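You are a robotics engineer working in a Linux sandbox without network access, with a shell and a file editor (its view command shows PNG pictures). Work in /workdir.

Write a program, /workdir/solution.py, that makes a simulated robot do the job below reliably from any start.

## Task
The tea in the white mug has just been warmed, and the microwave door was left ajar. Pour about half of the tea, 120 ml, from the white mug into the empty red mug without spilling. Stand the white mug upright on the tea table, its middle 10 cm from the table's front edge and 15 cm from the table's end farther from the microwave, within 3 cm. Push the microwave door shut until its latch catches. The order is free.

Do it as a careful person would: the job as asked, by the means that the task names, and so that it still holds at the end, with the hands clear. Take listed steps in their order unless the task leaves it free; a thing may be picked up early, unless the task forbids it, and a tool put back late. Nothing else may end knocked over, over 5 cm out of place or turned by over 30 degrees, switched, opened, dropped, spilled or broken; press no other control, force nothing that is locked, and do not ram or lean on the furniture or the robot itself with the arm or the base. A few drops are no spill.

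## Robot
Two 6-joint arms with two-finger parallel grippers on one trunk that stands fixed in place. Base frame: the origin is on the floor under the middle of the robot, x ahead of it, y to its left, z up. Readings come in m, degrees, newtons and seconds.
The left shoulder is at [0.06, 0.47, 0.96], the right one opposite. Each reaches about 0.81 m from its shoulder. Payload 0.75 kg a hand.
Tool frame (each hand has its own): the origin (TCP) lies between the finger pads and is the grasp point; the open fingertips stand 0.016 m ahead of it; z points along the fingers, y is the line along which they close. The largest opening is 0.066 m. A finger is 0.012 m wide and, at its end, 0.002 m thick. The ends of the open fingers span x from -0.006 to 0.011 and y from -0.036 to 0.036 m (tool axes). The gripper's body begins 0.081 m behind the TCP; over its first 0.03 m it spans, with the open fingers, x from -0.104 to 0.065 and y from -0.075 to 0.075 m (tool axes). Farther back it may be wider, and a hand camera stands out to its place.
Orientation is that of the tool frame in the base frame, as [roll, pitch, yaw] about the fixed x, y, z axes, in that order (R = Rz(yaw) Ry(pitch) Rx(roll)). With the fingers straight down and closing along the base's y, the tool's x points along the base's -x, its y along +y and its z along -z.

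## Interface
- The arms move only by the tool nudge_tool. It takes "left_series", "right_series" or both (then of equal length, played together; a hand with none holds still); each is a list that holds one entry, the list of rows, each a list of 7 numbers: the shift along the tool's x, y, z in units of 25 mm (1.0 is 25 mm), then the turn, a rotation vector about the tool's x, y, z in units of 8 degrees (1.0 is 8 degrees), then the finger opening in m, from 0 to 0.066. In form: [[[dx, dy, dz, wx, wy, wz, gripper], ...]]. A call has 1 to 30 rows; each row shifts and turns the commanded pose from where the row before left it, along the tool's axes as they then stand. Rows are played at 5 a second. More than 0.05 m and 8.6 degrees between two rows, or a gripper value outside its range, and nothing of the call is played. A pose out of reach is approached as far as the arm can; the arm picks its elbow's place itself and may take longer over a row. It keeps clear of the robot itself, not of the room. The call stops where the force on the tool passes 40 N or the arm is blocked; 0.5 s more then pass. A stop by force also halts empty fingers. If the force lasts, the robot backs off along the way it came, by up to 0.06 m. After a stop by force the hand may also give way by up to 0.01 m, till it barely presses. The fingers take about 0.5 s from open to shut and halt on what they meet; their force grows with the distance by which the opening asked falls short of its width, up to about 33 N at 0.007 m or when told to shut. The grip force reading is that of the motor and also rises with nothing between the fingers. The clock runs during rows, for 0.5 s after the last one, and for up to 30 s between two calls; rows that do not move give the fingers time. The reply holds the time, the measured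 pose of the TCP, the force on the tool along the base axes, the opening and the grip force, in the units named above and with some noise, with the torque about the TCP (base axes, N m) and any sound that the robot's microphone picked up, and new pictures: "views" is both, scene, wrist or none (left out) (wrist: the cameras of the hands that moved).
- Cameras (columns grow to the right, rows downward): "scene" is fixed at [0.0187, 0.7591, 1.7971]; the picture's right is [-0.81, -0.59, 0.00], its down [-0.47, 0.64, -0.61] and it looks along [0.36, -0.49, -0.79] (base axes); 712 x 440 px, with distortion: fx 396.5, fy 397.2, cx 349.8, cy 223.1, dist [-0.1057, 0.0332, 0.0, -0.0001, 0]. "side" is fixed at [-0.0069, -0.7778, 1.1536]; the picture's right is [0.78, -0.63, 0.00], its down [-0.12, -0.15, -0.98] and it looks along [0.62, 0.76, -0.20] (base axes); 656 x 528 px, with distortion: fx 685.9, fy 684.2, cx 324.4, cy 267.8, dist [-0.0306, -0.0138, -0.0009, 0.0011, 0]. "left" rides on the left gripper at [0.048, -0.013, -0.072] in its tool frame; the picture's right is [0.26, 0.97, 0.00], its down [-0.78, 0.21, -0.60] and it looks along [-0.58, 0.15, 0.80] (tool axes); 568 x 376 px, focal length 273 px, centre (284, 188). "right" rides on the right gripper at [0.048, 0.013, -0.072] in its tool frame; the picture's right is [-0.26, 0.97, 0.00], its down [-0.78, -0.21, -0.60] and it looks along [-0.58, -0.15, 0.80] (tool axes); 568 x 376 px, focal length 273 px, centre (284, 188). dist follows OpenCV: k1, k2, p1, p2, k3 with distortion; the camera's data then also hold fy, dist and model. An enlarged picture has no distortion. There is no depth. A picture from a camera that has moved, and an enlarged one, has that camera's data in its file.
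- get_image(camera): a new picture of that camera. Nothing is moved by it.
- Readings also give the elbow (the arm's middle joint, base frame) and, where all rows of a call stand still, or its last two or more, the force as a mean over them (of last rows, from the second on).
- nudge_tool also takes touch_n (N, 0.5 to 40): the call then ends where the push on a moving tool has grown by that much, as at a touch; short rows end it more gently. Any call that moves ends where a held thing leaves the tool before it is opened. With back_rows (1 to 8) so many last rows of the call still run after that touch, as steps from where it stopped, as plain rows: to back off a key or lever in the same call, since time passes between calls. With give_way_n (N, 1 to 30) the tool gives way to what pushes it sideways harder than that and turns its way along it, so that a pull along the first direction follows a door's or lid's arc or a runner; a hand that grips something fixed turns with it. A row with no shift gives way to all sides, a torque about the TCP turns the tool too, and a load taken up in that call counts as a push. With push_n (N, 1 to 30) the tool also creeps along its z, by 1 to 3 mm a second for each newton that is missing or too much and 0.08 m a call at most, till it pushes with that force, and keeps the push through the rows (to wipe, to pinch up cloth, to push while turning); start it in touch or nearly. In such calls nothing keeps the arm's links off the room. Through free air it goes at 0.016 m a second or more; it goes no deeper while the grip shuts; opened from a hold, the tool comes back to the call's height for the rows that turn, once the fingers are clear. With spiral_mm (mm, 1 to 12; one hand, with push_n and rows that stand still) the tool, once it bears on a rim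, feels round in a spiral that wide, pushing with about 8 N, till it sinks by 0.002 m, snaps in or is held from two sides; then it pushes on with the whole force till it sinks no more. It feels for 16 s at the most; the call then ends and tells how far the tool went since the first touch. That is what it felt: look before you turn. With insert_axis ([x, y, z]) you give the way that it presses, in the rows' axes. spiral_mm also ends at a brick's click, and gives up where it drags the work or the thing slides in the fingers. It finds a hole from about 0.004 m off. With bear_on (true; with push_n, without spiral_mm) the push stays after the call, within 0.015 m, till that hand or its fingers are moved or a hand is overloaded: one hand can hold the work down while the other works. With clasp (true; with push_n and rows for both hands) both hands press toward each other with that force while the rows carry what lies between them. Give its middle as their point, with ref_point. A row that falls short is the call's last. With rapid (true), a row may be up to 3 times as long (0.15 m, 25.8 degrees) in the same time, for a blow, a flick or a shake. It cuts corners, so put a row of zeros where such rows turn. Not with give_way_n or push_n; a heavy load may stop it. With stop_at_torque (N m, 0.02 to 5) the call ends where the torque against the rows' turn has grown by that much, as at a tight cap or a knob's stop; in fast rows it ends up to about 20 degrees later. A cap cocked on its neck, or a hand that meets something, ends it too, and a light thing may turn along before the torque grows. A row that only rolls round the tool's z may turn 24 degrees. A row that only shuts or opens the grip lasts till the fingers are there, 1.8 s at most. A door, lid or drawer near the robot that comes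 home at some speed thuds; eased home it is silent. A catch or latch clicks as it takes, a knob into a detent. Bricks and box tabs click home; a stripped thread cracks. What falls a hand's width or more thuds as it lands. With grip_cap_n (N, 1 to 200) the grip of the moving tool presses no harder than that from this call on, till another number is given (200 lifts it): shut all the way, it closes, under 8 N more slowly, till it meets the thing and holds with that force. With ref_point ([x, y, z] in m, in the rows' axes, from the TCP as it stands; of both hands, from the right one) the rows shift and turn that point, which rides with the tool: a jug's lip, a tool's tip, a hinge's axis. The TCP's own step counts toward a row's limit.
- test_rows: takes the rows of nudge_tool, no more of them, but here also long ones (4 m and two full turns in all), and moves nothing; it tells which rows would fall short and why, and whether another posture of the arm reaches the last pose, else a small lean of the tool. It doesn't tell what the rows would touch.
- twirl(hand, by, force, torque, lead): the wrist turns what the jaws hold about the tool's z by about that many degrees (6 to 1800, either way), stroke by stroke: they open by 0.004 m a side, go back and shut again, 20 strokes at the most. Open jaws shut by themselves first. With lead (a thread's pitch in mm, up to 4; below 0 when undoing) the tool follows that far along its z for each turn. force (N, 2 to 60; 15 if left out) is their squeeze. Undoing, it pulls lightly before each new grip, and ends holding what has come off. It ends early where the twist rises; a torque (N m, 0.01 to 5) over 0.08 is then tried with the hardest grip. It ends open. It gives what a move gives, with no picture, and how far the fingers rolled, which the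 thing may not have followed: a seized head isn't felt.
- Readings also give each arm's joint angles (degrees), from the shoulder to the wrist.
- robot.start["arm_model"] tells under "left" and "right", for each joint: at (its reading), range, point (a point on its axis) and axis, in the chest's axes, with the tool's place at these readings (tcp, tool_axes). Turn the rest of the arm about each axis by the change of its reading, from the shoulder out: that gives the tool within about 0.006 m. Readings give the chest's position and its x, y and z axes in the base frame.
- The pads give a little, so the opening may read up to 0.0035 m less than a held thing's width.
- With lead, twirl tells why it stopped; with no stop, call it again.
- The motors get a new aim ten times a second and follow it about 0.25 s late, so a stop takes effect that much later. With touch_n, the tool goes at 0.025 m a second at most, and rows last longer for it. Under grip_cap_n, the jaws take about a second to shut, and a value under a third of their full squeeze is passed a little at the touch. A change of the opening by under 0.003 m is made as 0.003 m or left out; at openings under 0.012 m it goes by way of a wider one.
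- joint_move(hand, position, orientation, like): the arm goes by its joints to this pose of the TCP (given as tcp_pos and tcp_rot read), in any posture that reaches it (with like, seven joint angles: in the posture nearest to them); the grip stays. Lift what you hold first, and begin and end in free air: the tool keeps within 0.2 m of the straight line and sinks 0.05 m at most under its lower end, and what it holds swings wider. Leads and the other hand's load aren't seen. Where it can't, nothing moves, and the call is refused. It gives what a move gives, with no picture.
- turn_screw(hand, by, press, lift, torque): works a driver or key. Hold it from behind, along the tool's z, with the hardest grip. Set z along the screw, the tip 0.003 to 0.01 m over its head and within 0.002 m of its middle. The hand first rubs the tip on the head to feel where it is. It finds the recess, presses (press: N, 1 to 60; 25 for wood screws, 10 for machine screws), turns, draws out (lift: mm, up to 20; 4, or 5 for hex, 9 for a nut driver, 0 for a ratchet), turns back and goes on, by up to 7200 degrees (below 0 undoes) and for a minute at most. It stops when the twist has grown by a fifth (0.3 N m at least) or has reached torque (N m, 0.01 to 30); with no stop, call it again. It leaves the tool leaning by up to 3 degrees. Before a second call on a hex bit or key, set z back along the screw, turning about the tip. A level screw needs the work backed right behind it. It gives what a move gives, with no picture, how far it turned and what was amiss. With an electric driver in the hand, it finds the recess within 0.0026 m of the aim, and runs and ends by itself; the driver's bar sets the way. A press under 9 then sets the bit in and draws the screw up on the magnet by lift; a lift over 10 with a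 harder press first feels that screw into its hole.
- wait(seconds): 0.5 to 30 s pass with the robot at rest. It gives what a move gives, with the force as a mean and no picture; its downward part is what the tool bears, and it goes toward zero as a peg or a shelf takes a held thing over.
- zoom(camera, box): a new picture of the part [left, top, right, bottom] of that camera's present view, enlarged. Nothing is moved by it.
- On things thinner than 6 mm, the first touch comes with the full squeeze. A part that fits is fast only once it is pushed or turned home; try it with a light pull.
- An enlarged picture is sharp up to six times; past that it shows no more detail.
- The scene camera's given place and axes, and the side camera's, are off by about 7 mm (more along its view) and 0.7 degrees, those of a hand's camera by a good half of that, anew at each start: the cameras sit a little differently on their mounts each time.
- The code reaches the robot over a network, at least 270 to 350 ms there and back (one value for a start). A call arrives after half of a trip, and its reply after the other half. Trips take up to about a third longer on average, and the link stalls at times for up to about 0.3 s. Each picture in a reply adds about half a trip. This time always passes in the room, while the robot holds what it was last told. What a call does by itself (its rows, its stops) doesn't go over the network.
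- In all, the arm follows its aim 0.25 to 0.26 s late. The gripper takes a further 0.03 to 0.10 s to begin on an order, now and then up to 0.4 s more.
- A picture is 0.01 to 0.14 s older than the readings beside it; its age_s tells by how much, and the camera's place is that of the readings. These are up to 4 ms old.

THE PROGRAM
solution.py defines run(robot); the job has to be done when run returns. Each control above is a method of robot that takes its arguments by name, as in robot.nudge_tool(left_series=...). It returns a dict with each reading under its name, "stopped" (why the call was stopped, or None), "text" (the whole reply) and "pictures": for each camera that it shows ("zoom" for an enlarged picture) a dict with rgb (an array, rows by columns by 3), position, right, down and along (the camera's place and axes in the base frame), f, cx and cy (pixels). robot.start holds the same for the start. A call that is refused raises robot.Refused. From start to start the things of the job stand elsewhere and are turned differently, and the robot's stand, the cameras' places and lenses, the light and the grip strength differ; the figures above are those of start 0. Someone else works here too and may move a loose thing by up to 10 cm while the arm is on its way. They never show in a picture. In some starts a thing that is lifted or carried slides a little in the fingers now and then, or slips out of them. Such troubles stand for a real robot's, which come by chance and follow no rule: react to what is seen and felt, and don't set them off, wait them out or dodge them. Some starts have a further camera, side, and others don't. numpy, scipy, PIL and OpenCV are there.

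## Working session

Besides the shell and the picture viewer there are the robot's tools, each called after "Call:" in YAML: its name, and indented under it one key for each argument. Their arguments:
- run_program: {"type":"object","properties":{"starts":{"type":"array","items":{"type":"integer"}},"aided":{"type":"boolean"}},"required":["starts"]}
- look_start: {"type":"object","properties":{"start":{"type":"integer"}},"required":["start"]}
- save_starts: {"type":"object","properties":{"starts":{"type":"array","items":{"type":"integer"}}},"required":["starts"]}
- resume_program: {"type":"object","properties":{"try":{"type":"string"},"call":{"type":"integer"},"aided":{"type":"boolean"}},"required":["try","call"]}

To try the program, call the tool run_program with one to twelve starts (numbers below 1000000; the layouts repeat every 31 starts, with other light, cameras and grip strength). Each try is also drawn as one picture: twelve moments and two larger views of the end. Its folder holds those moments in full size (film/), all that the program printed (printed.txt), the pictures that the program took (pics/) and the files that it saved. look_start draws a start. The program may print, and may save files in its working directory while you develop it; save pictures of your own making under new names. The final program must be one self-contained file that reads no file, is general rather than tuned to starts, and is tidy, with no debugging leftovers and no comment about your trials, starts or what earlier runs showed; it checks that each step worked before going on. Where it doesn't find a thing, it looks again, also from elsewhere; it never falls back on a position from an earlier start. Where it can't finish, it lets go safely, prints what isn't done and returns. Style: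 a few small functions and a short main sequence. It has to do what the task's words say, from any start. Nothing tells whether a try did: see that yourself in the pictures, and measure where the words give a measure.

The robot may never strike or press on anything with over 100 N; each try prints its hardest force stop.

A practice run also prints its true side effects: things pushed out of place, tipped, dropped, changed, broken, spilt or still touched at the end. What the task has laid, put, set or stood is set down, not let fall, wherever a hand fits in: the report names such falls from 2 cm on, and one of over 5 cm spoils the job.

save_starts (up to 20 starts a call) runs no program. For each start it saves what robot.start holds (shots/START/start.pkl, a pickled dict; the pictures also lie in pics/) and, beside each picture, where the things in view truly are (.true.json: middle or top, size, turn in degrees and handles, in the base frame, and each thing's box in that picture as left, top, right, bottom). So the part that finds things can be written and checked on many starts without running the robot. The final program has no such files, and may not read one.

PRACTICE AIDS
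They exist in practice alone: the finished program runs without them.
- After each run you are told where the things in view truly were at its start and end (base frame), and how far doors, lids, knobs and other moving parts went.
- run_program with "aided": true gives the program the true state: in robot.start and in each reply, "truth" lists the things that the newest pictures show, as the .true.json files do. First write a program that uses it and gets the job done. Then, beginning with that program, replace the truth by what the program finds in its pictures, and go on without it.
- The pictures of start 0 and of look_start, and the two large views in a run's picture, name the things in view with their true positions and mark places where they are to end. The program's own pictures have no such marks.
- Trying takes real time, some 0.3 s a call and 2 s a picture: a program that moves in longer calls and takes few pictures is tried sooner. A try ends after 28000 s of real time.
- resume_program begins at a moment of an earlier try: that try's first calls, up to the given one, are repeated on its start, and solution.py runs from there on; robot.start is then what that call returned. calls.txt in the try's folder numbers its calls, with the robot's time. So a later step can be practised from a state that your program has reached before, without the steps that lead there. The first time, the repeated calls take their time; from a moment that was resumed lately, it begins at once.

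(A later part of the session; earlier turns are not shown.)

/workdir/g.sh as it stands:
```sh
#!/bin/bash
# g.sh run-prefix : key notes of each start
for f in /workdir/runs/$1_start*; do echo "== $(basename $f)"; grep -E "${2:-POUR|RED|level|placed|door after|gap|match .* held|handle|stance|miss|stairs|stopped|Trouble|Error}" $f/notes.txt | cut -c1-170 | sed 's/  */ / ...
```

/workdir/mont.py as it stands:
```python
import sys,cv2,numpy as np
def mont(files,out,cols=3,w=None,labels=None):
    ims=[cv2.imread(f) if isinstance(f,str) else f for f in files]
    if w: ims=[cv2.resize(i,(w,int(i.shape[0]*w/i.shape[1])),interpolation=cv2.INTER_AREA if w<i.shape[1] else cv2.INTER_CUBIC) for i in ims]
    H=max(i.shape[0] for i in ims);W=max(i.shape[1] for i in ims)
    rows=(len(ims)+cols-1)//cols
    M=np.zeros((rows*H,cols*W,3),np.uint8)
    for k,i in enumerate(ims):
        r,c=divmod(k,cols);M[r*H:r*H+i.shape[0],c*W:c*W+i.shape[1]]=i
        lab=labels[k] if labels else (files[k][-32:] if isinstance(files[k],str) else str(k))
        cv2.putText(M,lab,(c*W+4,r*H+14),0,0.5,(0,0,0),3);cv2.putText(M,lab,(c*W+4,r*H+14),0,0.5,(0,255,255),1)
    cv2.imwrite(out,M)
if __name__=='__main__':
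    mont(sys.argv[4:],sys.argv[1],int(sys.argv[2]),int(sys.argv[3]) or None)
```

Call:
run_program:
  starts: [98,113,93,94,95,96,97,99,100,101,102,103]

```text
start 98: the program ran to its end; ended at 172 s after 91 calls; force stops 0; side effects: none; picture: runs/019_start98/film.png
truly, at the start (base frame, m): mug middle [0.547, 0.023, 0.827], turned 180.0 degrees; mug middle [0.495, -0.114, 0.827], turned -173.0 degrees; microwave door middle [0.602, -0.129, 0.916], turned to 20.0 degrees (shut 0.0, open 100.0); microwave power dial middle [0.63, -0.353, 0.967], turned to 180.0 degrees (shut 0.0, open 180.0); teaspoon middle [0.51, -0.289, 0.787], turned -90.0 degrees
truly, at the end (base frame, m): mug middle [0.549, 0.239, 0.827], turned 174.0 degrees; mug middle [0.495, -0.114, 0.827], turned -173.0 degrees; tea table top [0.56, -0.05, 0.78], turned 90.0 degrees; microwave door middle [0.658, -0.134, 0.916], turned to -0.0 degrees (shut 0.0, open 100.0); microwave power dial middle [0.63, -0.353, 0.967], turned to 180.0 degrees (shut 0.0, open 180.0); microwave timer dial middle [0.63, -0.353, 0.874], turned to 0.0 degrees (shut 0.0, open 300.0); teaspoon middle [0.51, -0.289, 0.787], turned -90.0 degrees; mug middle [0.8, -0.132, 1.087], turned 90.0 degrees; sponge middle [0.611, -0.424, 0.796]; kettle switch middle [0.713, 0.193, 0.818], turned to 0.0 degrees (shut 0.0, open 14.0); kettle lid middle [0.811, 0.245, 0.995], turned to -0.0 degrees (shut 0.0, open 82.0)
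truly, parts that move: microwave door turns from 0 (shut) to 100 (open) degrees: 20 at the start, 0 to 20 on the way, -0 at the end; microwave power dial turns from 0 (shut) to 180 (open) degrees: 180 at the start, 180 to 180 on the way, 180 at the end; kettle lid turns from 0 (shut) to 82 (open) degrees: -0 at the start, -0 to -0 on the way, -0 at the end; kettle switch turns from 0 (shut) to 14 (open) degrees: 0 at the start, 0 to 0 on the way, 0 at the end; microwave timer dial turns from 0 (shut) to 300 (open) degrees: 0 at the start, 0 to 0 on the way, 0 at the end; microwave turntable turns from 0 (shut) to 90 (open) degrees: 0 at the start, 0 to 0 on the way, 0 at the end

start 113: the program ran to its end; ended at 218 s after 126 calls; force stops 0; side effects: spilled 40 ml or g; something was spilt; picture: runs/019_start113/film.png
truly, at the start (base frame, m): mug middle [0.526, 0.019, 0.827], turned 180.0 degrees; mug middle [0.511, -0.107, 0.827], turned -139.0 degrees; microwave door middle [0.602, -0.129, 0.916], turned to 20.0 degrees (shut 0.0, open 100.0); microwave power dial middle [0.63, -0.353, 0.967], turned to 180.0 degrees (shut 0.0, open 180.0); teaspoon middle [0.51, -0.273, 0.787], turned -90.0 degrees; microwave timer dial middle [0.63, -0.353, 0.874], turned to 0.0 degrees (shut 0.0, open 300.0); sponge middle [0.611, -0.424, 0.796]
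truly, at the end (base frame, m): mug middle [0.548, 0.244, 0.827], turned -180.0 degrees; mug middle [0.511, -0.104, 0.827], turned -141.0 degrees; tea table top [0.56, -0.05, 0.78], turned 90.0 degrees; microwave door middle [0.658, -0.134, 0.916], turned to -0.0 degrees (shut 0.0, open 100.0); microwave power dial middle [0.63, -0.353, 0.967], turned to 180.0 degrees (shut 0.0, open 180.0); microwave timer dial middle [0.63, -0.353, 0.874], turned to 0.0 degrees (shut 0.0, open 300.0); teaspoon middle [0.51, -0.273, 0.787], turned -90.0 degrees; mug middle [0.8, -0.132, 1.087], turned 90.0 degrees; sponge middle [0.611, -0.424, 0.796]; kettle switch middle [0.713, 0.193, 0.818], turned to 0.0 degrees (shut 0.0, open 14.0); microwave turntable middle [0.793, -0.142, 0.828], turned to 0.0 degrees (shut 0.0, open 90.0)
truly, parts that move: microwave door turns from 0 (shut) to 100 (open) degrees: 20 at the start, -0 to 20 on the way, -0 at the end; microwave power dial turns from 0 (shut) to 180 (open) degrees: 180 at the start, 180 to 180 on the way, 180 at the end; microwave timer dial turns from 0 (shut) to 300 (open) degrees: 0 at the start, 0 to 0 on the way, 0 at the end; kettle lid turns from 0 (shut) to 82 (open) degrees: -0 at the start, -0 to -0 on the way, -0 at the end; kettle switch turns from 0 (shut) to 14 (open) degrees: 0 at the start, 0 to 0 on the way, 0 at the end; microwave turntable turns from 0 (shut) to 90 (open) degrees: 0 at the start, 0 to 0 on the way, 0 at the end
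Not done: pouring the tea, because the white mug is not seen in the hand.

start 93: the program ran to its end; ended at 145 s after 73 calls; force stops 0; side effects: none; picture: runs/019_start93/film.png
truly, at the start (base frame, m): mug middle [0.539, 0.204, 0.827], turned -180.0 degrees; mug middle [0.503, 0.049, 0.827], turned -36.0 degrees; tea table top [0.56, 0.05, 0.78], turned 90.0 degrees; microwave door middle [0.602, -0.029, 0.916], turned to 20.0 degrees (shut 0.0, open 100.0); teaspoon middle [0.51, -0.125, 0.787], turned -90.0 degrees; microwave power dial middle [0.631, -0.253, 0.967], turned to 180.0 degrees (shut 0.0, open 180.0); microwave timer dial middle [0.631, -0.253, 0.874], turned to 0.0 degrees (shut 0.0, open 300.0)
truly, at the end (base frame, m): mug middle [0.547, 0.335, 0.827], turned -178.0 degrees; mug middle [0.503, 0.049, 0.827], turned -36.0 degrees; tea table top [0.56, 0.05, 0.78], turned 90.0 degrees; microwave door middle [0.658, -0.034, 0.916], turned to -0.0 degrees (shut 0.0, open 100.0); microwave power dial middle [0.631, -0.253, 0.967], turned to 180.0 degrees (shut 0.0, open 180.0); teaspoon middle [0.51, -0.125, 0.787], turned -90.0 degrees; microwave timer dial middle [0.631, -0.253, 0.874], turned to 0.0 degrees (shut 0.0, open 300.0); mug middle [0.8, -0.032, 1.087], turned 90.0 degrees; kettle switch middle [0.713, 0.293, 0.818], turned to 0.0 degrees (shut 0.0, open 14.0); sponge middle [0.611, -0.324, 0.796]; kettle lid middle [0.81, 0.345, 0.995], turned to -0.0 degrees (shut 0.0, open 82.0)
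truly, parts that move: microwave door turns from 0 (shut) to 100 (open) degrees: 20 at the start, -0 to 20 on the way, -0 at the end; microwave power dial turns from 0 (shut) to 180 (open) degrees: 180 at the start, 180 to 180 on the way, 180 at the end; microwave timer dial turns from 0 (shut) to 300 (open) degrees: 0 at the start, 0 to 0 on the way, 0 at the end; kettle lid turns from 0 (shut) to 82 (open) degrees: -0 at the start, -0 to -0 on the way, -0 at the end; kettle switch turns from 0 (shut) to 14 (open) degrees: 0 at the start, 0 to 0 on the way, 0 at the end; microwave turntable turns from 0 (shut) to 90 (open) degrees: 0 at the start, 0 to 0 on the way, 0 at the end

start 94: the program ran to its end; ended at 173 s after 83 calls; force stops 0; side effects: none; picture: runs/019_start94/film.png
truly, at the start (base frame, m): mug middle [0.498, 0.325, 0.827], turned 180.0 degrees; mug middle [0.555, 0.089, 0.827], turned -75.0 degrees; tea table top [0.56, 0.05, 0.78], turned 90.0 degrees; microwave door middle [0.602, -0.029, 0.916], turned to 20.0 degrees (shut 0.0, open 100.0); teaspoon middle [0.51, -0.099, 0.787], turned -90.0 degrees; microwave power dial middle [0.63, -0.253, 0.967], turned to 180.0 degrees (shut 0.0, open 180.0); microwave timer dial middle [0.63, -0.253, 0.874], turned to 0.0 degrees (shut 0.0, open 300.0)
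truly, at the end (base frame, m): mug middle [0.541, 0.346, 0.827], turned 173.0 degrees; mug middle [0.555, 0.089, 0.827], turned -75.0 degrees; tea table top [0.56, 0.05, 0.78], turned 90.0 degrees; microwave door middle [0.658, -0.034, 0.916], turned to -0.0 degrees (shut 0.0, open 100.0); microwave power dial middle [0.63, -0.253, 0.967], turned to 180.0 degrees (shut 0.0, open 180.0); mug middle [0.8, -0.032, 1.087], turned 90.0 degrees; teaspoon middle [0.51, -0.099, 0.787], turned -90.0 degrees; microwave timer dial middle [0.63, -0.253, 0.874], turned to 0.0 degrees (shut 0.0, open 300.0); microwave turntable middle [0.793, -0.042, 0.828], turned to 0.0 degrees (shut 0.0, open 90.0); kettle switch middle [0.713, 0.293, 0.818], turned to 0.0 degrees (shut 0.0, open 14.0); kettle lid middle [0.811, 0.345, 0.995], turned to -0.0 degrees (shut 0.0, open 82.0); sponge middle [0.611, -0.324, 0.796]
truly, parts that move: microwave door turns from 0 (shut) to 100 (open) degrees: 20 at the start, -0 to 20 on the way, -0 at the end; microwave power dial turns from 0 (shut) to 180 (open) degrees: 180 at the start, 180 to 180 on the way, 180 at the end; microwave timer dial turns from 0 (shut) to 300 (open) degrees: 0 at the start, 0 to 0 on the way, 0 at the end; kettle lid turns from 0 (shut) to 82 (open) degrees: -0 at the start, -0 to -0 on the way, -0 at the end; kettle switch turns from 0 (shut) to 14 (open) degrees: 0 at the start, 0 to 0 on the way, 0 at the end; microwave turntable turns from 0 (shut) to 90 (open) degrees: 0 at the start, 0 to 0 on the way, 0 at the end

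start 95: the program ran to its end; ended at 147 s after 75 calls; force stops 0; side effects: none; picture: runs/019_start95/film.png
truly, at the start (base frame, m): mug middle [0.52, 0.268, 0.827], turned 180.0 degrees; mug middle [0.558, 0.093, 0.827], turned 46.0 degrees; tea table top [0.56, 0.0, 0.78], turned 90.0 degrees; microwave door middle [0.602, -0.079, 0.916], turned to 20.0 degrees (shut 0.0, open 100.0); teaspoon middle [0.51, -0.156, 0.787], turned -90.0 degrees; microwave power dial middle [0.63, -0.303, 0.967], turned to 180.0 degrees (shut 0.0, open 180.0)
truly, at the end (base frame, m): mug middle [0.545, 0.298, 0.827], turned 179.0 degrees; mug middle [0.558, 0.093, 0.827], turned 46.0 degrees; tea table top [0.56, 0.0, 0.78], turned 90.0 degrees; microwave door middle [0.658, -0.084, 0.916], turned to -0.0 degrees (shut 0.0, open 100.0); mug middle [0.8, -0.082, 1.087], turned 90.0 degrees; microwave power dial middle [0.63, -0.303, 0.967], turned to 180.0 degrees (shut 0.0, open 180.0); teaspoon middle [0.51, -0.156, 0.787], turned -90.0 degrees; microwave timer dial middle [0.63, -0.303, 0.874], turned to 0.0 degrees (shut 0.0, open 300.0); microwave turntable middle [0.793, -0.092, 0.828], turned to 0.0 degrees (shut 0.0, open 90.0); kettle switch middle [0.713, 0.243, 0.818], turned to 0.0 degrees (shut 0.0, open 14.0); kettle lid middle [0.811, 0.295, 0.995], turned to -0.0 degrees (shut 0.0, open 82.0)
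truly, parts that move: microwave door turns from 0 (shut) to 100 (open) degrees: 20 at the start, -0 to 20 on the way, -0 at the end; microwave power dial turns from 0 (shut) to 180 (open) degrees: 180 at the start, 180 to 180 on the way, 180 at the end; kettle lid turns from 0 (shut) to 82 (open) degrees: -0 at the start, -0 to -0 on the way, -0 at the end; kettle switch turns from 0 (shut) to 14 (open) degrees: 0 at the start, 0 to 0 on the way, 0 at the end; microwave timer dial turns from 0 (shut) to 300 (open) degrees: 0 at the start, 0 to 0 on the way, 0 at the end; microwave turntable turns from 0 (shut) to 90 (open) degrees: 0 at the start, 0 to 0 on the way, 0 at the end

start 96: the program ran to its end; ended at 155 s after 85 calls; force stops 0; side effects: none; picture: runs/019_start96/film.png
truly, at the start (base frame, m): mug middle [0.526, 0.192, 0.827], turned 180.0 degrees; mug middle [0.504, 0.025, 0.827], turned -14.0 degrees; tea table top [0.56, 0.05, 0.78], turned 90.0 degrees; microwave door middle [0.602, -0.029, 0.916], turned to 20.0 degrees (shut 0.0, open 100.0); teaspoon middle [0.51, -0.186, 0.787], turned -90.0 degrees; microwave power dial middle [0.63, -0.253, 0.967], turned to 180.0 degrees (shut 0.0, open 180.0); microwave timer dial middle [0.63, -0.253, 0.874], turned to 0.0 degrees (shut 0.0, open 300.0)
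truly, at the end (base frame, m): mug middle [0.547, 0.337, 0.827], turned -179.0 degrees; mug middle [0.504, 0.025, 0.827], turned -14.0 degrees; tea table top [0.56, 0.05, 0.78], turned 90.0 degrees; microwave door middle [0.658, -0.034, 0.916], turned to -0.0 degrees (shut 0.0, open 100.0); microwave power dial middle [0.63, -0.253, 0.967], turned to 180.0 degrees (shut 0.0, open 180.0); microwave timer dial middle [0.63, -0.253, 0.874], turned to 0.0 degrees (shut 0.0, open 300.0); teaspoon middle [0.51, -0.186, 0.787], turned -90.0 degrees; mug middle [0.8, -0.032, 1.087], turned 90.0 degrees; sponge middle [0.611, -0.324, 0.796]; kettle switch middle [0.713, 0.293, 0.818], turned to 0.0 degrees (shut 0.0, open 14.0); kettle lid middle [0.811, 0.345, 0.995], turned to -0.0 degrees (shut 0.0, open 82.0)
truly, parts that move: microwave door turns from 0 (shut) to 100 (open) degrees: 20 at the start, -0 to 20 on the way, -0 at the end; microwave power dial turns from 0 (shut) to 180 (open) degrees: 180 at the start, 180 to 180 on the way, 180 at the end; microwave timer dial turns from 0 (shut) to 300 (open) degrees: 0 at the start, 0 to 0 on the way, 0 at the end; kettle lid turns from 0 (shut) to 82 (open) degrees: -0 at the start, -0 to -0 on the way, -0 at the end; kettle switch turns from 0 (shut) to 14 (open) degrees: 0 at the start, 0 to 0 on the way, 0 at the end; microwave turntable turns from 0 (shut) to 90 (open) degrees: 0 at the start, 0 to 0 on the way, 0 at the end

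start 97: the program ran to its end; ended at 141 s after 74 calls; force stops 0; side effects: none; picture: runs/019_start97/film.png
truly, at the start (base frame, m): mug middle [0.501, 0.23, 0.827], turned 180.0 degrees; mug middle [0.516, 0.06, 0.827], turned -21.0 degrees; tea table top [0.56, 0.05, 0.78], turned 90.0 degrees; microwave door middle [0.602, -0.029, 0.916], turned to 20.0 degrees (shut 0.0, open 100.0); teaspoon middle [0.51, -0.119, 0.787], turned -90.0 degrees; microwave power dial middle [0.63, -0.253, 0.967], turned to 180.0 degrees (shut 0.0, open 180.0); microwave timer dial middle [0.63, -0.253, 0.874], turned to 0.0 degrees (shut 0.0, open 300.0)
truly, at the end (base frame, m): mug middle [0.545, 0.34, 0.827], turned 177.0 degrees; mug middle [0.516, 0.06, 0.827], turned -21.0 degrees; tea table top [0.56, 0.05, 0.78], turned 90.0 degrees; microwave door middle [0.658, -0.034, 0.916], turned to -0.0 degrees (shut 0.0, open 100.0); microwave power dial middle [0.63, -0.253, 0.967], turned to 180.0 degrees (shut 0.0, open 180.0); teaspoon middle [0.51, -0.119, 0.787], turned -90.0 degrees; mug middle [0.8, -0.032, 1.087], turned 90.0 degrees; microwave timer dial middle [0.63, -0.253, 0.874], turned to 0.0 degrees (shut 0.0, open 300.0); kettle switch middle [0.713, 0.293, 0.818], turned to 0.0 degrees (shut 0.0, open 14.0); sponge middle [0.611, -0.324, 0.796]; kettle lid middle [0.811, 0.345, 0.995], turned to -0.0 degrees (shut 0.0, open 82.0); microwave turntable middle [0.793, -0.042, 0.828], turned to 0.0 degrees (shut 0.0, open 90.0)
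truly, parts that move: microwave door turns from 0 (shut) to 100 (open) degrees: 20 at the start, -0 to 20 on the way, -0 at the end; microwave power dial turns from 0 (shut) to 180 (open) degrees: 180 at the start, 180 to 180 on the way, 180 at the end; microwave timer dial turns from 0 (shut) to 300 (open) degrees: 0 at the start, 0 to 0 on the way, 0 at the end; kettle lid turns from 0 (shut) to 82 (open) degrees: -0 at the start, -0 to -0 on the way, -0 at the end; kettle switch turns from 0 (shut) to 14 (open) degrees: 0 at the start, 0 to 0 on the way, 0 at the end; microwave turntable turns from 0 (shut) to 90 (open) degrees: 0 at the start, 0 to 0 on the way, 0 at the end

start 99: the program ran to its end; ended at 153 s after 80 calls; force stops 0; side effects: none; picture: runs/019_start99/film.png
truly, at the start (base frame, m): mug middle [0.547, 0.238, 0.827], turned -180.0 degrees; mug middle [0.569, 0.119, 0.827], turned -97.0 degrees; tea table top [0.56, 0.05, 0.78], turned 90.0 degrees; microwave door middle [0.602, -0.029, 0.916], turned to 20.0 degrees (shut 0.0, open 100.0); teaspoon middle [0.51, -0.168, 0.787], turned -90.0 degrees; microwave power dial middle [0.631, -0.253, 0.967], turned to 180.0 degrees (shut 0.0, open 180.0); microwave timer dial middle [0.631, -0.253, 0.874], turned to 0.0 degrees (shut 0.0, open 300.0)
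truly, at the end (base frame, m): mug middle [0.546, 0.345, 0.827], turned -178.0 degrees; mug middle [0.569, 0.119, 0.827], turned -97.0 degrees; tea table top [0.56, 0.05, 0.78], turned 90.0 degrees; microwave door middle [0.658, -0.034, 0.916], turned to -0.0 degrees (shut 0.0, open 100.0); mug middle [0.8, -0.032, 1.087], turned 90.0 degrees; microwave power dial middle [0.631, -0.253, 0.967], turned to 180.0 degrees (shut 0.0, open 180.0); microwave timer dial middle [0.631, -0.253, 0.874], turned to 0.0 degrees (shut 0.0, open 300.0); teaspoon middle [0.51, -0.168, 0.787], turned -90.0 degrees; microwave turntable middle [0.794, -0.042, 0.828], turned to 0.0 degrees (shut 0.0, open 90.0); kettle switch middle [0.713, 0.293, 0.818], turned to 0.0 degrees (shut 0.0, open 14.0); kettle lid middle [0.81, 0.345, 0.995], turned to -0.0 degrees (shut 0.0, open 82.0)
truly, parts that move: microwave door turns from 0 (shut) to 100 (open) degrees: 20 at the start, -0 to 20 on the way, -0 at the end; microwave power dial turns from 0 (shut) to 180 (open) degrees: 180 at the start, 180 to 180 on the way, 180 at the end; microwave timer dial turns from 0 (shut) to 300 (open) degrees: 0 at the start, 0 to 0 on the way, 0 at the end; kettle lid turns from 0 (shut) to 82 (open) degrees: -0 at the start, -0 to -0 on the way, -0 at the end; kettle switch turns from 0 (shut) to 14 (open) degrees: 0 at the start, 0 to 0 on the way, 0 at the end; microwave turntable turns from 0 (shut) to 90 (open) degrees: 0 at the start, 0 to 0 on the way, 0 at the end

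start 100: the program ran to its end; ended at 163 s after 88 calls; force stops 0; side effects: none; picture: runs/019_start100/film.png
truly, at the start (base frame, m): mug middle [0.534, 0.212, 0.827], turned 180.0 degrees; mug middle [0.513, -0.05, 0.827], turned -23.0 degrees; tea table top [0.56, -0.05, 0.78], turned 90.0 degrees; microwave door middle [0.602, -0.129, 0.916], turned to 20.0 degrees (shut 0.0, open 100.0); teaspoon middle [0.51, -0.2, 0.787], turned -90.0 degrees
truly, at the end (base frame, m): mug middle [0.545, 0.24, 0.827], turned 179.0 degrees; mug middle [0.513, -0.05, 0.827], turned -23.0 degrees; tea table top [0.56, -0.05, 0.78], turned 90.0 degrees; microwave door middle [0.658, -0.134, 0.916], turned to -0.0 degrees (shut 0.0, open 100.0); microwave power dial middle [0.63, -0.353, 0.967], turned to 180.0 degrees (shut 0.0, open 180.0); teaspoon middle [0.51, -0.2, 0.787], turned -90.0 degrees; microwave timer dial middle [0.63, -0.353, 0.874], turned to 0.0 degrees (shut 0.0, open 300.0); mug middle [0.8, -0.132, 1.087], turned 90.0 degrees; kettle switch middle [0.713, 0.193, 0.818], turned to 0.0 degrees (shut 0.0, open 14.0); sponge middle [0.611, -0.424, 0.796]; kettle lid middle [0.811, 0.245, 0.995], turned to -0.0 degrees (shut 0.0, open 82.0)
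truly, parts that move: microwave door turns from 0 (shut) to 100 (open) degrees: 20 at the start, -0 to 20 on the way, -0 at the end; kettle lid turns from 0 (shut) to 82 (open) degrees: -0 at the start, -0 to -0 on the way, -0 at the end; kettle switch turns from 0 (shut) to 14 (open) degrees: 0 at the start, 0 to 0 on the way, 0 at the end; microwave power dial turns from 0 (shut) to 180 (open) degrees: 180 at the start, 180 to 180 on the way, 180 at the end; microwave timer dial turns from 0 (shut) to 300 (open) degrees: 0 at the start, 0 to 0 on the way, 0 at the end; microwave turntable turns from 0 (shut) to 90 (open) degrees: 0 at the start, 0 to 0 on the way, 0 at the end

start 101: the program ran to its end; ended at 165 s after 86 calls; force stops 0; side effects: mug broken; spilled 194 ml or g; mug was dropped, not set down; something was spilt; picture: runs/019_start101/film.png
truly, at the start (base frame, m): mug middle [0.532, 0.165, 0.827], turned 180.0 degrees; mug middle [0.525, 0.058, 0.827], turned -168.0 degrees; tea table top [0.56, 0.05, 0.78], turned 90.0 degrees; microwave door middle [0.602, -0.029, 0.916], turned to 20.0 degrees (shut 0.0, open 100.0); teaspoon middle [0.51, -0.14, 0.787], turned -90.0 degrees; microwave power dial middle [0.63, -0.253, 0.967], turned to 180.0 degrees (shut 0.0, open 180.0); microwave timer dial middle [0.63, -0.253, 0.874], turned to 0.0 degrees (shut 0.0, open 300.0)
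truly, at the end (base frame, m): mug middle [-9.684, 67.696, -59.985], turned -5.0 degrees; mug middle [0.527, 0.06, 0.827], turned -169.0 degrees; tea table top [0.56, 0.05, 0.78], turned 90.0 degrees; microwave door middle [0.658, -0.034, 0.916], turned to -0.0 degrees (shut 0.0, open 100.0); microwave power dial middle [0.63, -0.253, 0.967], turned to 180.0 degrees (shut 0.0, open 180.0); kettle switch middle [0.713, 0.293, 0.818], turned to 0.0 degrees (shut 0.0, open 14.0); kettle lid middle [0.811, 0.345, 0.995], turned to -0.0 degrees (shut 0.0, open 82.0); mug middle [0.8, -0.032, 1.087], turned 90.0 degrees; microwave timer dial middle [0.63, -0.253, 0.874], turned to 0.0 degrees (shut 0.0, open 300.0); kettle middle [0.81, 0.317, 0.894], turned -90.0 degrees; teaspoon middle [0.51, -0.14, 0.787], turned -90.0 degrees; kettle base middle [0.81, 0.348, 0.791], turned -90.0 degrees; microwave turntable middle [0.793, -0.042, 0.828], turned to 0.0 degrees (shut 0.0, open 90.0); sponge middle [0.611, -0.324, 0.796]
truly, parts that move: microwave door turns from 0 (shut) to 100 (open) degrees: 20 at the start, -0 to 20 on the way, -0 at the end; microwave power dial turns from 0 (shut) to 180 (open) degrees: 180 at the start, 180 to 180 on the way, 180 at the end; microwave timer dial turns from 0 (shut) to 300 (open) degrees: 0 at the start, 0 to 0 on the way, 0 at the end; kettle lid turns from 0 (shut) to 82 (open) degrees: -0 at the start, -0 to -0 on the way, -0 at the end; kettle switch turns from 0 (shut) to 14 (open) degrees: 0 at the start, 0 to 0 on the way, 0 at the end; microwave turntable turns from 0 (shut) to 90 (open) degrees: 0 at the start, 0 to 0 on the way, 0 at the end
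Not done: pouring the tea, because the white mug is not seen in the hand.
Not done: standing the white mug, because the white mug and its tea were not found.

start 102: the program ran to its end; ended at 172 s after 88 calls; force stops 0; side effects: none; picture: runs/019_start102/film.png
truly, at the start (base frame, m): mug middle [0.548, 0.394, 0.827], turned 180.0 degrees; mug middle [0.565, 0.145, 0.827], turned -153.0 degrees; tea table top [0.61, 0.05, 0.78], turned 90.0 degrees; microwave door middle [0.652, -0.029, 0.916], turned to 20.0 degrees (shut 0.0, open 100.0); teaspoon middle [0.602, -0.03, 0.787], turned -90.0 degrees
truly, at the end (base frame, m): mug middle [0.591, 0.348, 0.827], turned 176.0 degrees; mug middle [0.565, 0.145, 0.827], turned -153.0 degrees; tea table top [0.61, 0.05, 0.78], turned 90.0 degrees; microwave door middle [0.708, -0.034, 0.916], turned to -0.0 degrees (shut 0.0, open 100.0); mug middle [0.85, -0.032, 1.087], turned 90.0 degrees; microwave power dial middle [0.68, -0.253, 0.967], turned to 180.0 degrees (shut 0.0, open 180.0); teaspoon middle [0.602, -0.03, 0.787], turned -90.0 degrees; microwave timer dial middle [0.68, -0.253, 0.874], turned to 0.0 degrees (shut 0.0, open 300.0); kettle switch middle [0.763, 0.293, 0.818], turned to 0.0 degrees (shut 0.0, open 14.0); kettle lid middle [0.861, 0.345, 0.995], turned to -0.0 degrees (shut 0.0, open 82.0)
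truly, parts that move: microwave door turns from 0 (shut) to 100 (open) degrees: 20 at the start, -0 to 20 on the way, -0 at the end; kettle switch turns from 0 (shut) to 14 (open) degrees: 0 at the start, 0 to 0 on the way, 0 at the end; kettle lid turns from 0 (shut) to 82 (open) degrees: -0 at the start, -0 to -0 on the way, -0 at the end; microwave power dial turns from 0 (shut) to 180 (open) degrees: 180 at the start, 180 to 180 on the way, 180 at the end; microwave timer dial turns from 0 (shut) to 300 (open) degrees: 0 at the start, 0 to 0 on the way, 0 at the end; microwave turntable turns from 0 (shut) to 90 (open) degrees: 0 at the start, 0 to 0 on the way, 0 at the end

start 103: the program ran to its end; ended at 153 s after 82 calls; force stops 0; side effects: none; picture: runs/019_start103/film.png
truly, at the start (base frame, m): mug middle [0.557, 0.288, 0.827], turned -180.0 degrees; mug middle [0.534, 0.12, 0.827], turned 59.0 degrees; tea table top [0.56, 0.0, 0.78], turned 90.0 degrees; microwave door middle [0.602, -0.079, 0.916], turned to 20.0 degrees (shut 0.0, open 100.0); teaspoon middle [0.51, -0.109, 0.787], turned -90.0 degrees; microwave power dial middle [0.631, -0.303, 0.967], turned to 180.0 degrees (shut 0.0, open 180.0)
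truly, at the end (base frame, m): mug middle [0.542, 0.295, 0.827], turned 172.0 degrees; mug middle [0.534, 0.12, 0.827], turned 59.0 degrees; tea table top [0.56, 0.0, 0.78], turned 90.0 degrees; microwave door middle [0.658, -0.084, 0.916], turned to -0.0 degrees (shut 0.0, open 100.0); mug middle [0.8, -0.082, 1.087], turned 90.0 degrees; microwave power dial middle [0.631, -0.303, 0.967], turned to 180.0 degrees (shut 0.0, open 180.0); teaspoon middle [0.51, -0.109, 0.787], turned -90.0 degrees; microwave timer dial middle [0.631, -0.303, 0.874], turned to 0.0 degrees (shut 0.0, open 300.0); microwave turntable middle [0.794, -0.092, 0.828], turned to 0.0 degrees (shut 0.0, open 90.0); kettle switch middle [0.713, 0.243, 0.818], turned to 0.0 degrees (shut 0.0, open 14.0); kettle lid middle [0.81, 0.295, 0.995], turned to -0.0 degrees (shut 0.0, open 82.0)
truly, parts that move: microwave door turns from 0 (shut) to 100 (open) degrees: 20 at the start, -0 to 20 on the way, -0 at the end; microwave power dial turns from 0 (shut) to 180 (open) degrees: 180 at the start, 180 to 180 on the way, 180 at the end; kettle lid turns from 0 (shut) to 82 (open) degrees: -0 at the start, -0 to -0 on the way, -0 at the end; kettle switch turns from 0 (shut) to 14 (open) degrees: 0 at the start, 0 to 0 on the way, 0 at the end; microwave timer dial turns from 0 (shut) to 300 (open) degrees: 0 at the start, 0 to 0 on the way, 0 at the end; microwave turntable turns from 0 (shut) to 90 (open) degrees: 0 at the start, 0 to 0 on the way, 0 at the end
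```

```bash
cd /workdir; for s in 113 101; do echo == $s; sed -n '/ handle /,$p' runs/019_start$s/notes.txt | cut -c1-200 | sed 's/  */ /g' | grep -v '^ *[~^]' | grep -v '^ File' | sed -n '1,75p' | awk '/ gap /{f=1} f||/match/' ; done
```

```text
== 113
[32] match 15 white 1.00 0.84 [ 0.5393 0.0074 0.78 0. 0. -179.0107] 
[37] match 17 white 0.57 0.82 [ 0.5512 0.008 0.7809 0. 0. -178.9235] 
[39] match 18 white 0.84 0.82 [ 0.545 0.0078 0.7791 0. 0. -178.5352] 
[41] match 19 white 0.78 0.70 [ 0.5424 0.0046 0.7799 0. 0. -179.49 ] 
[56] gap 0.0096 33.4
[57] mv l t 90.3 [0.48 0.001 0.829] err [ 0.7 1.6 -3.9] [0.1 0.6 0.5] q [ 40. 43. 94. -68. -34. 8.] F [13.0, -10.3, -12.1] 0.0088 
[58] mv l t 93.5 [0.479 0.002 0.94 ] err [0.6 3.4 2.5] [ 0.1 -0.2 0.1] q [ 38. 30. 90. -101. -38. 35.] F [-0.7, -2.9, -13.5] 0.012 
[58] stance [-20. 1. 176.]
[59] mv l t 97.2 [ 0.438 -0.114 0.999] err [0.2 0.4 4.5] [-0.1 -0.5 0. ] q [ 48. 39. 75. -76. -40. 19.] F [-11.9, 14.5, 0.8] 0.012 
[60] match 20 held 1.00 0.24 [ 0.5052 -0.1598 0.9752 -25.1573 3.4769 160.8799] [-0.009 0.0094 -0.0056 8.8508 -8.4477 -4.7384]
[60] match 21 held 1.00 0.30 [ 0.4875 -0.1113 0.9143 -5.0272 30.3763 -166.021 ] [ -0.0101 0.0015 -0.0256 -2.771 -38.8879 31.4291]
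[60] Traceback (most recent call last):
 step(rig)
 if not pour(rig, tea, rest):
 ready = line_up(rig, first, peak)
 raise Trouble("the white mug is not seen in the hand")
<run_path>.Trouble: the white mug is not seen in the hand

[61] mv l t 99 [ 0.438 -0.114 1.004] err [-0.6 -1.1 0.5] [-0.1 0. -0.1] q [ 48. 39. 74. -75. -40. 19.] F [-11.8, 14.0, -0.9] 0.012 
[62] mv l t 102.6 [ 0.273 -0.061 1.004] err [ 0.4 0.1 -3.4] [ 0.5 -0.6 -0.3] q [ 48. 39. 74. -100. -88. 24.] F [-8.4, 8.3, -3.5] 0.012 
[62] stairs [ 48. 39. 74. -100. -88. 24.] [ 9. 18. 112. -104. -61. 16.] True
[65] mv l t 117.4 [0.496 0.237 0.94 ] err [ 6.9 4.6 -2.1] [-0.2 -0.7 0.8] q [ 9. 19. 111. -103. -61. 15.] F [2.2, 0.3, 1.3] 0.0109 
[66] mv l t 119.8 [0.496 0.237 0.85 ] err [-1.5 -2.7 -4.5] [-0.1 0.1 0.1] q [ 10. 31. 114. -93. -59. -1.] F [0.9, 1.7, 5.7] 0.0109 
[67] mv l t 120.8 [0.496 0.237 0.85 ] err [ 0.7 1.5 -3.3] [0. 0.3 0.3] q [ 9. 31. 113. -94. -59. -1.] F [-6.5, 0.5, -5.3] 0.0109 
[68] match 22 held 0.95 0.26 [ 0.5487 0.2419 0.7895 17.7377 18.8112 170.6909] [ -0.0048 0.0014 -0.0029 -13.2819 -24.4561 -2.706 ]
[68] match 23 held 0.82 0.28 [ 0.5489 0.2065 0.7631 -18.6458 31.0898 -179.5037] [ -0.0167 0.0161 -0.0215 24.5998 -31.933 8.0938]
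[69] mv l t 122.6 [0.496 0.237 0.84 ] err [ 2.6 -1.3 4.3] [-0.5 -0.9 -0.2] q [ 9. 32. 113. -93. -60. -3.] F [-11.4, 2.8, 5.2] 0.0109 
[70] mv l t 123.6 [0.496 0.237 0.84 ] err [ 0.5 -2.4 -1. ] [-0.2 -0.5 -0.5] q [ 10. 32. 113. -93. -60. -3.] F [1.2, 0.5, 5.5] 0.0102 
[71] mv l t 125 [0.496 0.237 0.835] err [-2.6 -0.1 -8.5] [0.1 1.2 0.4] q [ 9. 33. 114. -92. -59. -3.] F [0.0, -0.3, 4.8] 0.008 
[71] down 0.02454 0.7897 [0.0, -0.3, 4.8]
[72] mv l t 126.6 [0.496 0.237 0.82 ] err [-0.3 0.2 -4.2] [0. 0.7 0.4] q [ 9. 35. 113. -91. -59. -5.] F [-10.9, 0.6, 7.7] 0.0062 
[72] down 0.00974 0.7797 [-10.9, 0.6, 7.7]
[73] mv l t 128.1 [0.496 0.237 0.81 ] err [ 0.5 -0.6 1.3] [-0.3 -0.7 -0.2] q [ 9. 36. 113. -90. -60. -8.] F [-10.3, 0.1, 11.5] 0.0061 
[73] down -0.0002546 0.7769 [-10.3, 0.1, 11.5]
[74] mv l t 129.4 [0.496 0.237 0.807] err [ 2. -1. 2.3] [-0.4 -1.1 -0.1] q [ 9. 37. 112. -89. -60. -9.] F [-6.5, 1.3, 13.2] 0.0062 
[74] down -0.003137 0.7754 [-6.5, 1.3, 13.2]
[75] mv l t 130.8 [0.496 0.237 0.805] err [ 1.5 -0.1 1.4] [-0.1 -0.2 0.2] q [ 9. 37. 112. -90. -59. -8.] F [-5.2, 0.3, 12.7] 0.0067 
[75] down -0.004601 0.772 [-5.2, 0.3, 12.7]
[76] mv l t 132.3 [0.496 0.237 0.802] err [1.3 0.3 3.2] [-0.1 -0.5 -0.1] q [ 9. 37. 112. -90. -60. -8.] F [-6.4, -1.7, 15.6] 0.0069 
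[76] down -0.007986 0.7708 [-6.4, -1.7, 15.6]
[77] mv l t 133.7 [0.496 0.237 0.801] err [ 1.9 -0.1 4.2] [-0.4 -1. -0.1] q [ 9. 37. 112. -89. -60. -9.] F [-2.0, 3.5, 17.0] 0.0069 
[77] down -0.009214 0.7711 [-2.0, 3.5, 17.0]
[79] mv l t 138.3 [0.485 0.288 0.833] err [ -7.9 2.7 -20.9] [1.1 3. 0. ] q [ 2. 33. 118. -97. -63. -7.] F [11.1, -0.4, -10.0] 0.0259 
[81] mv l t 142.4 [0.467 0.357 0.939] err [-1.4 2.9 -1.7] [0.1 0.7 0. ] q [ -9. 14. 119. -112. -74. 8.] F [-0.3, -1.1, -8.2] 0.0659 
[82] mv l t 144.8 [0.38 0.3 1.12] err [-2.8 -0.4 -0.7] [ 0.3 0.1 -0.6] q [ 0. -18. 119. -119. -79. 42.] F [1.5, 0.2, -6.7] 0.0659 
[84] mv l t 150.6 [0.382 0.364 1.024] err [ 1.8 -2.7 -4.8] [ 0.5 1.2 -0.5] q [ 15. -12. 114. 4. 65. -12.] F [12.0, -4.5, 3.5] 0.0659 
[85] match 24 table 0.70 0.97 [0.4505 0.3893 0.78 0. 0. 0.243 ] 
[85] match 25 white 1.00 0.79 [ 0.5443 0.2723 0.78 0. 0. 175.5032] 
[85] placed [-0.0147 0.0338 0. ]
[86] mv l t 153.5 [0.492 0.302 1.038] err [-1. -0.5 -4.2] [-0. 0.3 0. ] q [ 17. 14. 76. 9. 82. -49.] F [-14.0, 4.9, -6.5] 0.0659 
[87] match 26 table 0.33 0.91 [0.4503 0.389 0.78 0. 0. 0.2129] 
[87] wall white [46. 61. 65. 69. 71. 72. 73.]
[87] match 27 white 1.00 0.73 [0.5412 0.2745 0.78 0. 0. 0.2129] 
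[88] mv l t 155.8 [0.506 0.35 1.018] err [2.5 0.5 0.5] [-0. 0.1 -0.2] q [ 9. 13. 81. 11. 77. -57.] F [17.9, -3.7, 4.4] 0.0659 
[89] match 28 white 1.00 0.85 [0.5448 0.2742 0.78 0. 0. 0.2129] 
== 101
[24] match 15 white 1.00 0.83 [ 0.5425 0.1594 0.78 0. 0. -179.5822] 
[29] match 17 white 0.53 0.85 [ 0.5515 0.1595 0.7796 0. 0. -179.284 ] 
[31] match 18 white 0.82 0.82 [ 0.5497 0.16 0.7795 0. 0. -179.5703] 
[33] match 19 white 0.76 0.70 [ 0.5495 0.1571 0.7811 0. 0. 179.893 ] 
[44] gap 0.0102 33.7
[45] mv l t 78.5 [0.488 0.157 0.83 ] err [ 2.1 0.5 -2. ] [0.4 0.4 0.4] q [ 20. 35. 110. -72. -45. -2.] F [13.5, -4.5, -17.8] 0.0095 
[46] mv l t 81.3 [0.486 0.155 0.941] err [-0.4 1.4 -0.4] [0.5 0.2 0.4] q [ 19. 21. 106. -95. -49. 19.] F [0.3, -2.9, -15.4] 0.0099 
[46] stance [ 0. 0. 176.]
[47] mv l t 85.3 [0.46 0.029 1.005] err [-3.8 -0.8 0.3] [ 0.4 -0. -0.5] q [ 34. 23. 89. -107. -43. 43.] F [-13.7, 11.7, -4.6] 0.0101 
[48] match 20 held 0.99 0.44 [ 0.5059 0.0149 0.9545 17.4445 7.567 169.1443] [ 0.0002 0.0113 -0.0029 -12.7727 -14.9856 1.6885]
[48] match 21 held 1.00 0.52 [ 0.529 0.0232 0.9561 24.1442 -9.108 156.4122] [ -0.0062 -0.0028 -0.0145 -22.896 0.0951 -11.8889]
[48] Traceback (most recent call last):
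 step(rig)
 if not pour(rig, tea, rest):
 ready = line_up(rig, first, peak)
 raise Trouble("the white mug is not seen in the hand")
<run_path>.Trouble: the white mug is not seen in the hand

[49] mv l t 87.3 [0.457 0.029 1.005] err [ 0.3 -0.1 0.5] [ 0. -0.1 -0. ] q [ 34. 23. 89. -107. -43. 43.] F [-13.3, 9.7, -4.1] 0.0099 
[50] mv l t 93.6 [0.494 0.343 0.94 ] err [ 1.2 -1.1 0. ] [ 0.4 -0.1 -0.1] q [ -8. 20. 109. -108. -69. 11.] F [-12.1, -3.3, -2.2] 0.0097 
[51] mv l t 96 [0.494 0.343 0.85 ] err [-0.6 2.2 -1.6] [-0. 0.7 -0.2] q [ -8. 32. 111. -102. -66. -3.] F [-8.1, -0.8, 2.4] 0.0092 
[52] match 22 held 1.00 0.73 [ 0.5492 0.354 0.8096 30.1195 0.801 171.8265] [ 0.0053 0.0033 -0.0029 -27.7553 -8.2737 -0.4453]
[53] mv l t 99.8 [0.499 0.348 0.842] err [ 3.6 0.1 -0.1] [ 0.1 -0.3 0.2] q [-12. 48. 110. -79. -89. -17.] F [-8.3, -1.9, 3.8] 0.0085 
[54] mv l t 101.2 [0.499 0.348 0.837] err [3.1 0.1 2.1] [-0.4 -0.4 0.2] q [-12. 48. 110. -79. -90. -18.] F [-3.4, -1.5, 6.6] 0.0085 
[54] down 0.02517 0.8027 [-3.4, -1.5, 6.6]
[55] mv l t 102.7 [0.499 0.348 0.834] err [ 1.9 -0.3 4.5] [-0.3 -1.1 -0.1] q [-12. 48. 110. -79. -90. -18.] F [-2.9, -1.0, 12.1] 0.0085 
[55] down 0.02267 0.8033 [-2.9, -1.0, 12.1]
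[56] mv l t 104.1 [0.499 0.348 0.835] err [1.9 0.5 3.2] [-0.3 -1.1 -0. ] q [-12. 49. 110. -79. -90. -19.] F [-1.1, -1.4, 13.5] 0.0085 
[56] down 0.02331 0.8026 [-1.1, -1.4, 13.5]
[58] mv l t 108.6 [0.482 0.405 0.836] err [ -3.8 -15.2 2.1] [ 0. -0.8 -1.9] q [-19. 48. 111. -87. -94. -20.] F [11.6, -12.7, 14.7] 0.027 
[60] mv l t 112.3 [0.456 0.481 0.903] err [ -4.3 12.7 -14.2] [-0.2 2.5 1.6] q [-35. 40. 113. -98. -99. -10.] F [0.0, -2.1, -7.4] 0.0659 
[61] mv l t 115.6 [0.38 0.3 1.12] err [0.8 2.6 3.4] [0.6 0.2 0.7] q [ -6. -15. 135. -79. -77. 21.] F [0.6, 2.4, -8.4] 0.0659 
[63] mv l t 122.2 [0.38 0.47 1.024] err [-1.3 2. 2.8] [ 0.4 0.4 -0.2] q [ -8. -14. 113. 12. 72. -34.] F [0.0, -0.2, 5.6] 0.0659 
[64] match 23 table 0.70 0.95 [ 0.4503 0.4965 0.78 0. 0. -0.2935] 
[64] match 24 white 0.87 0.21 [ 0.4878 0.3654 0.78 0. 0. 167.7764] 
[65] mv l t 125.1 [0.489 0.41 1.038] err [ 0.6 -0.6 -5.4] [-0.1 0.6 0.3] q [ 1. 13. 79. 14. 86. -64.] F [-16.2, 0.9, -6.8] 0.0659 
[66] match 25 table 0.30 0.84 [ 0.4499 0.4967 0.78 0. 0. -0.2737] 
[66] wall white [ 84. 78. 73. 75. 97. 100. 92.]
[66] match 26 white 0.75 0.22 [ 0.6318 0.3282 0.78 0. 0. -0.2737] 
[67] mv l t 128.1 [0.489 0.53 1.038] err [ 2.1 1.1 -2.7] [ 0.1 0.6 -0.1] q [-15. 16. 74. 14. 92. -80.] F [-16.3, -4.8, -6.9] 0.0659 
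[68] match 27 table 0.34 0.99 [ 0.4497 0.4971 0.78 0. 0. -0.2662] 
[68] wall white [65. 71. 74. 66. 23. 7. 7.]
[68] match 28 white 0.72 0.54 [ 0.571 -0.1219 0.78 0. 0. -0.2662] 
[69] mv l t 132.2 [0.487 0.27 1.038] err [-0.2 -1.1 -5.1] [ 0.2 0.6 -0. ] q [ 19. 18. 71. 13. 85. -46.] F [-16.9, 7.2, -7.3] 0.0659 
[70] match 29 table 0.12 0.98 [ 0.4495 0.4975 0.78 0. 0. -0.2628] 
[70] wall white [34. 35. 39. 42. 57. 63. 63.]
[70] match 30 white 1.00 0.28 [ 0.5584 -0.0369 0.78 0. 0. -0.2662] 
[70] stairs [ 19. 18. 71. 13. 85. -46.] [ 31. 30. 51. 12. 90. -33.] True
[71] mv l t 136.5 [0.487 0.16 1.038] err [-1.2 -0.1 -4.3] [0.2 0.5 0. ] q [ 31. 30. 52. 12. 90. -33.] F [3.4, -0.5, 6.8] 0.0659 
[72] match 31 table 0.12 0.99 [ 0.4492 0.498 0.78 0. 0. -0.2514] 
[72] wall white [-24. -27. -29. -31. -33. -33. -34.]
[72] stairs [ 31. 30. 52. 12. 90. -33.] [ 4. 5. 89. 13. 80. -47.] True
[73] mv l t 142.9 [0.461 0.391 1.038] err [ 2.4 -1. -1.9] [ 0.1 0.5 -0.2] q [ 5. 6. 88. 13. 81. -47.] F [5.5, -1.9, 5.7] 0.0659 
[74] match 32 table 0.39 0.96 [ 0.4495 0.4971 0.78 0. 0. -0.2595] 
[74] wall white [20. 20. 21. 23. 26. 31. 34.]
[74] match 33 white 1.00 0.20 [ 0.5639 0.3312 0.78 0. 0. -0.2595] 
[75] mv l t 145.8 [0.461 0.511 1.038] err [-1.1 -0.1 -7.2] [-0.1 0.7 0.2] q [-13. 7. 88. 14. 84. -64.] F [-15.1, -3.4, -6.8] 0.0659 
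[76] match 34 table 0.33 0.99 [ 0.4495 0.4973 0.78 0. 0. -0.2583] 
[76] wall white [20. 27. 32. 38. 44. 63. 88.]
```

```bash
cd /workdir && ./g.sh 019 'POUR|RED|level .* white|placed|door after|gap|stopped|Trouble:|Error' | cut -c1-100 | tr '\n' ' ' | sed 's/==/\n==/g'
```

```text
== 019_start100 [28] door after 0.4035 True [36] level 16 white 59.25 step 21.02 [55] gap 0.0092 32.9 [64] POUR 202.6 36.78 70.04 37.29 [70] RED 118.9 [88] placed [ 0.0033 -0.0074 0. ] 
== 019_start101 [16] door after 0.5387 True [24] level 16 white 59.25 step 26.33 [44] gap 0.0102 33.7 <run_path>.Trouble: the white mug is not seen in the hand <run_path>.Trouble: the white mug and its tea were not found 
== 019_start102 [30] door after 0.3775 True [40] level 18 white 59.25 step 18.36 [56] gap 0.0092 32.7 [65] POUR 202.6 36.78 70.04 36.66 [69] RED 119.8 [88] placed [-0.0019 0.0008 0. ] 
== 019_start103 [27] door after 0.6232 True [35] level 16 white 59.5 step 24.84 [50] gap 0.0092 29.4 [58] POUR 203.5 36.57 69.86 36.15 [62] RED 114.1 [82] placed [-0.0002 -0.0034 0. ] 
== 019_start113 [24] door after 0.3983 True [32] level 16 white 59.5 step 23.09 [56] gap 0.0096 33.4 <run_path>.Trouble: the white mug is not seen in the hand [85] placed [-0.0147 0.0338 0. ] [89] level 30 white 32.5 step 14.74 [105] gap 0.0101 32.9 [126] placed [ 0.0072 -0.0034 0. ] 
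== 019_start93 [14] door after -0.4058 True [22] level 16 white 59.25 step 21.12 [41] gap 0.0096 33.1 [50] POUR 202.6 36.78 70.04 36.59 [54] RED 116 [73] placed [ 0.0052 -0.0117 0. ] 
== 019_start94 [18] door after 0.02196 True [26] level 16 white 59.25 step 20.64 [41] gap 0.0083 32.6 [61] POUR 202.6 36.78 70.04 37.31 [65] RED 122.7 [83] placed [-0.0011 -0.0021 0. ] 
== 019_start95 [16] door after -0.6499 True [24] level 16 white 59.25 step 24.83 [42] gap 0.0084 33.2 [50] POUR 202.6 36.78 70.04 36.85 [55] RED 125.6 [75] placed [ 0.0035 -0.0002 0. ] 
== 019_start96 [26] door after 0.6978 True [34] level 16 white 59.25 step 24.65 [51] gap 0.0084 33.2 [60] POUR 202.6 36.78 70.04 37.15 [65] RED 116 [85] placed [ 0.0061 -0.0094 0. ] 
== 019_start97 [19] door after 0.07589 True [27] level 16 white 59.25 step 18.33 [44] gap 0.0097 29.9 [52] POUR 202.6 36.78 70.04 37.42 [56] RED 117.9 [74] placed [ 0.0033 -0.0075 0. ] 
== 019_start98 [23] door after 0.3614 True [31] level 16 white 59.5 step 22.1 [54] gap 0.0092 29 [62] POUR 203.5 36.57 69.86 36.12 [69] RED 114.1 [91] placed [ 0.0066 -0.0082 0. ] 
== 019_start99 [22] door after 0.0649 True [30] level 16 white 59 step 21.68 [48] gap 0.0092 32.8 [58] POUR 201.6 36.98 70.23 36.86 [62] RED 121.7 [80] placed [ 0.0051 -0.0022 0. ] 
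```

```bash
cd /workdir && python mont.py v/m1.jpg 3 620 runs/019_start113/ov019.jpg runs/019_start113/ov020.jpg runs/019_start113/ov022.jpg runs/019_start101/ov019.jpg runs/019_start101/ov021.jpg runs/019_start101/ov022.jpg
```

```text
(no output)
```

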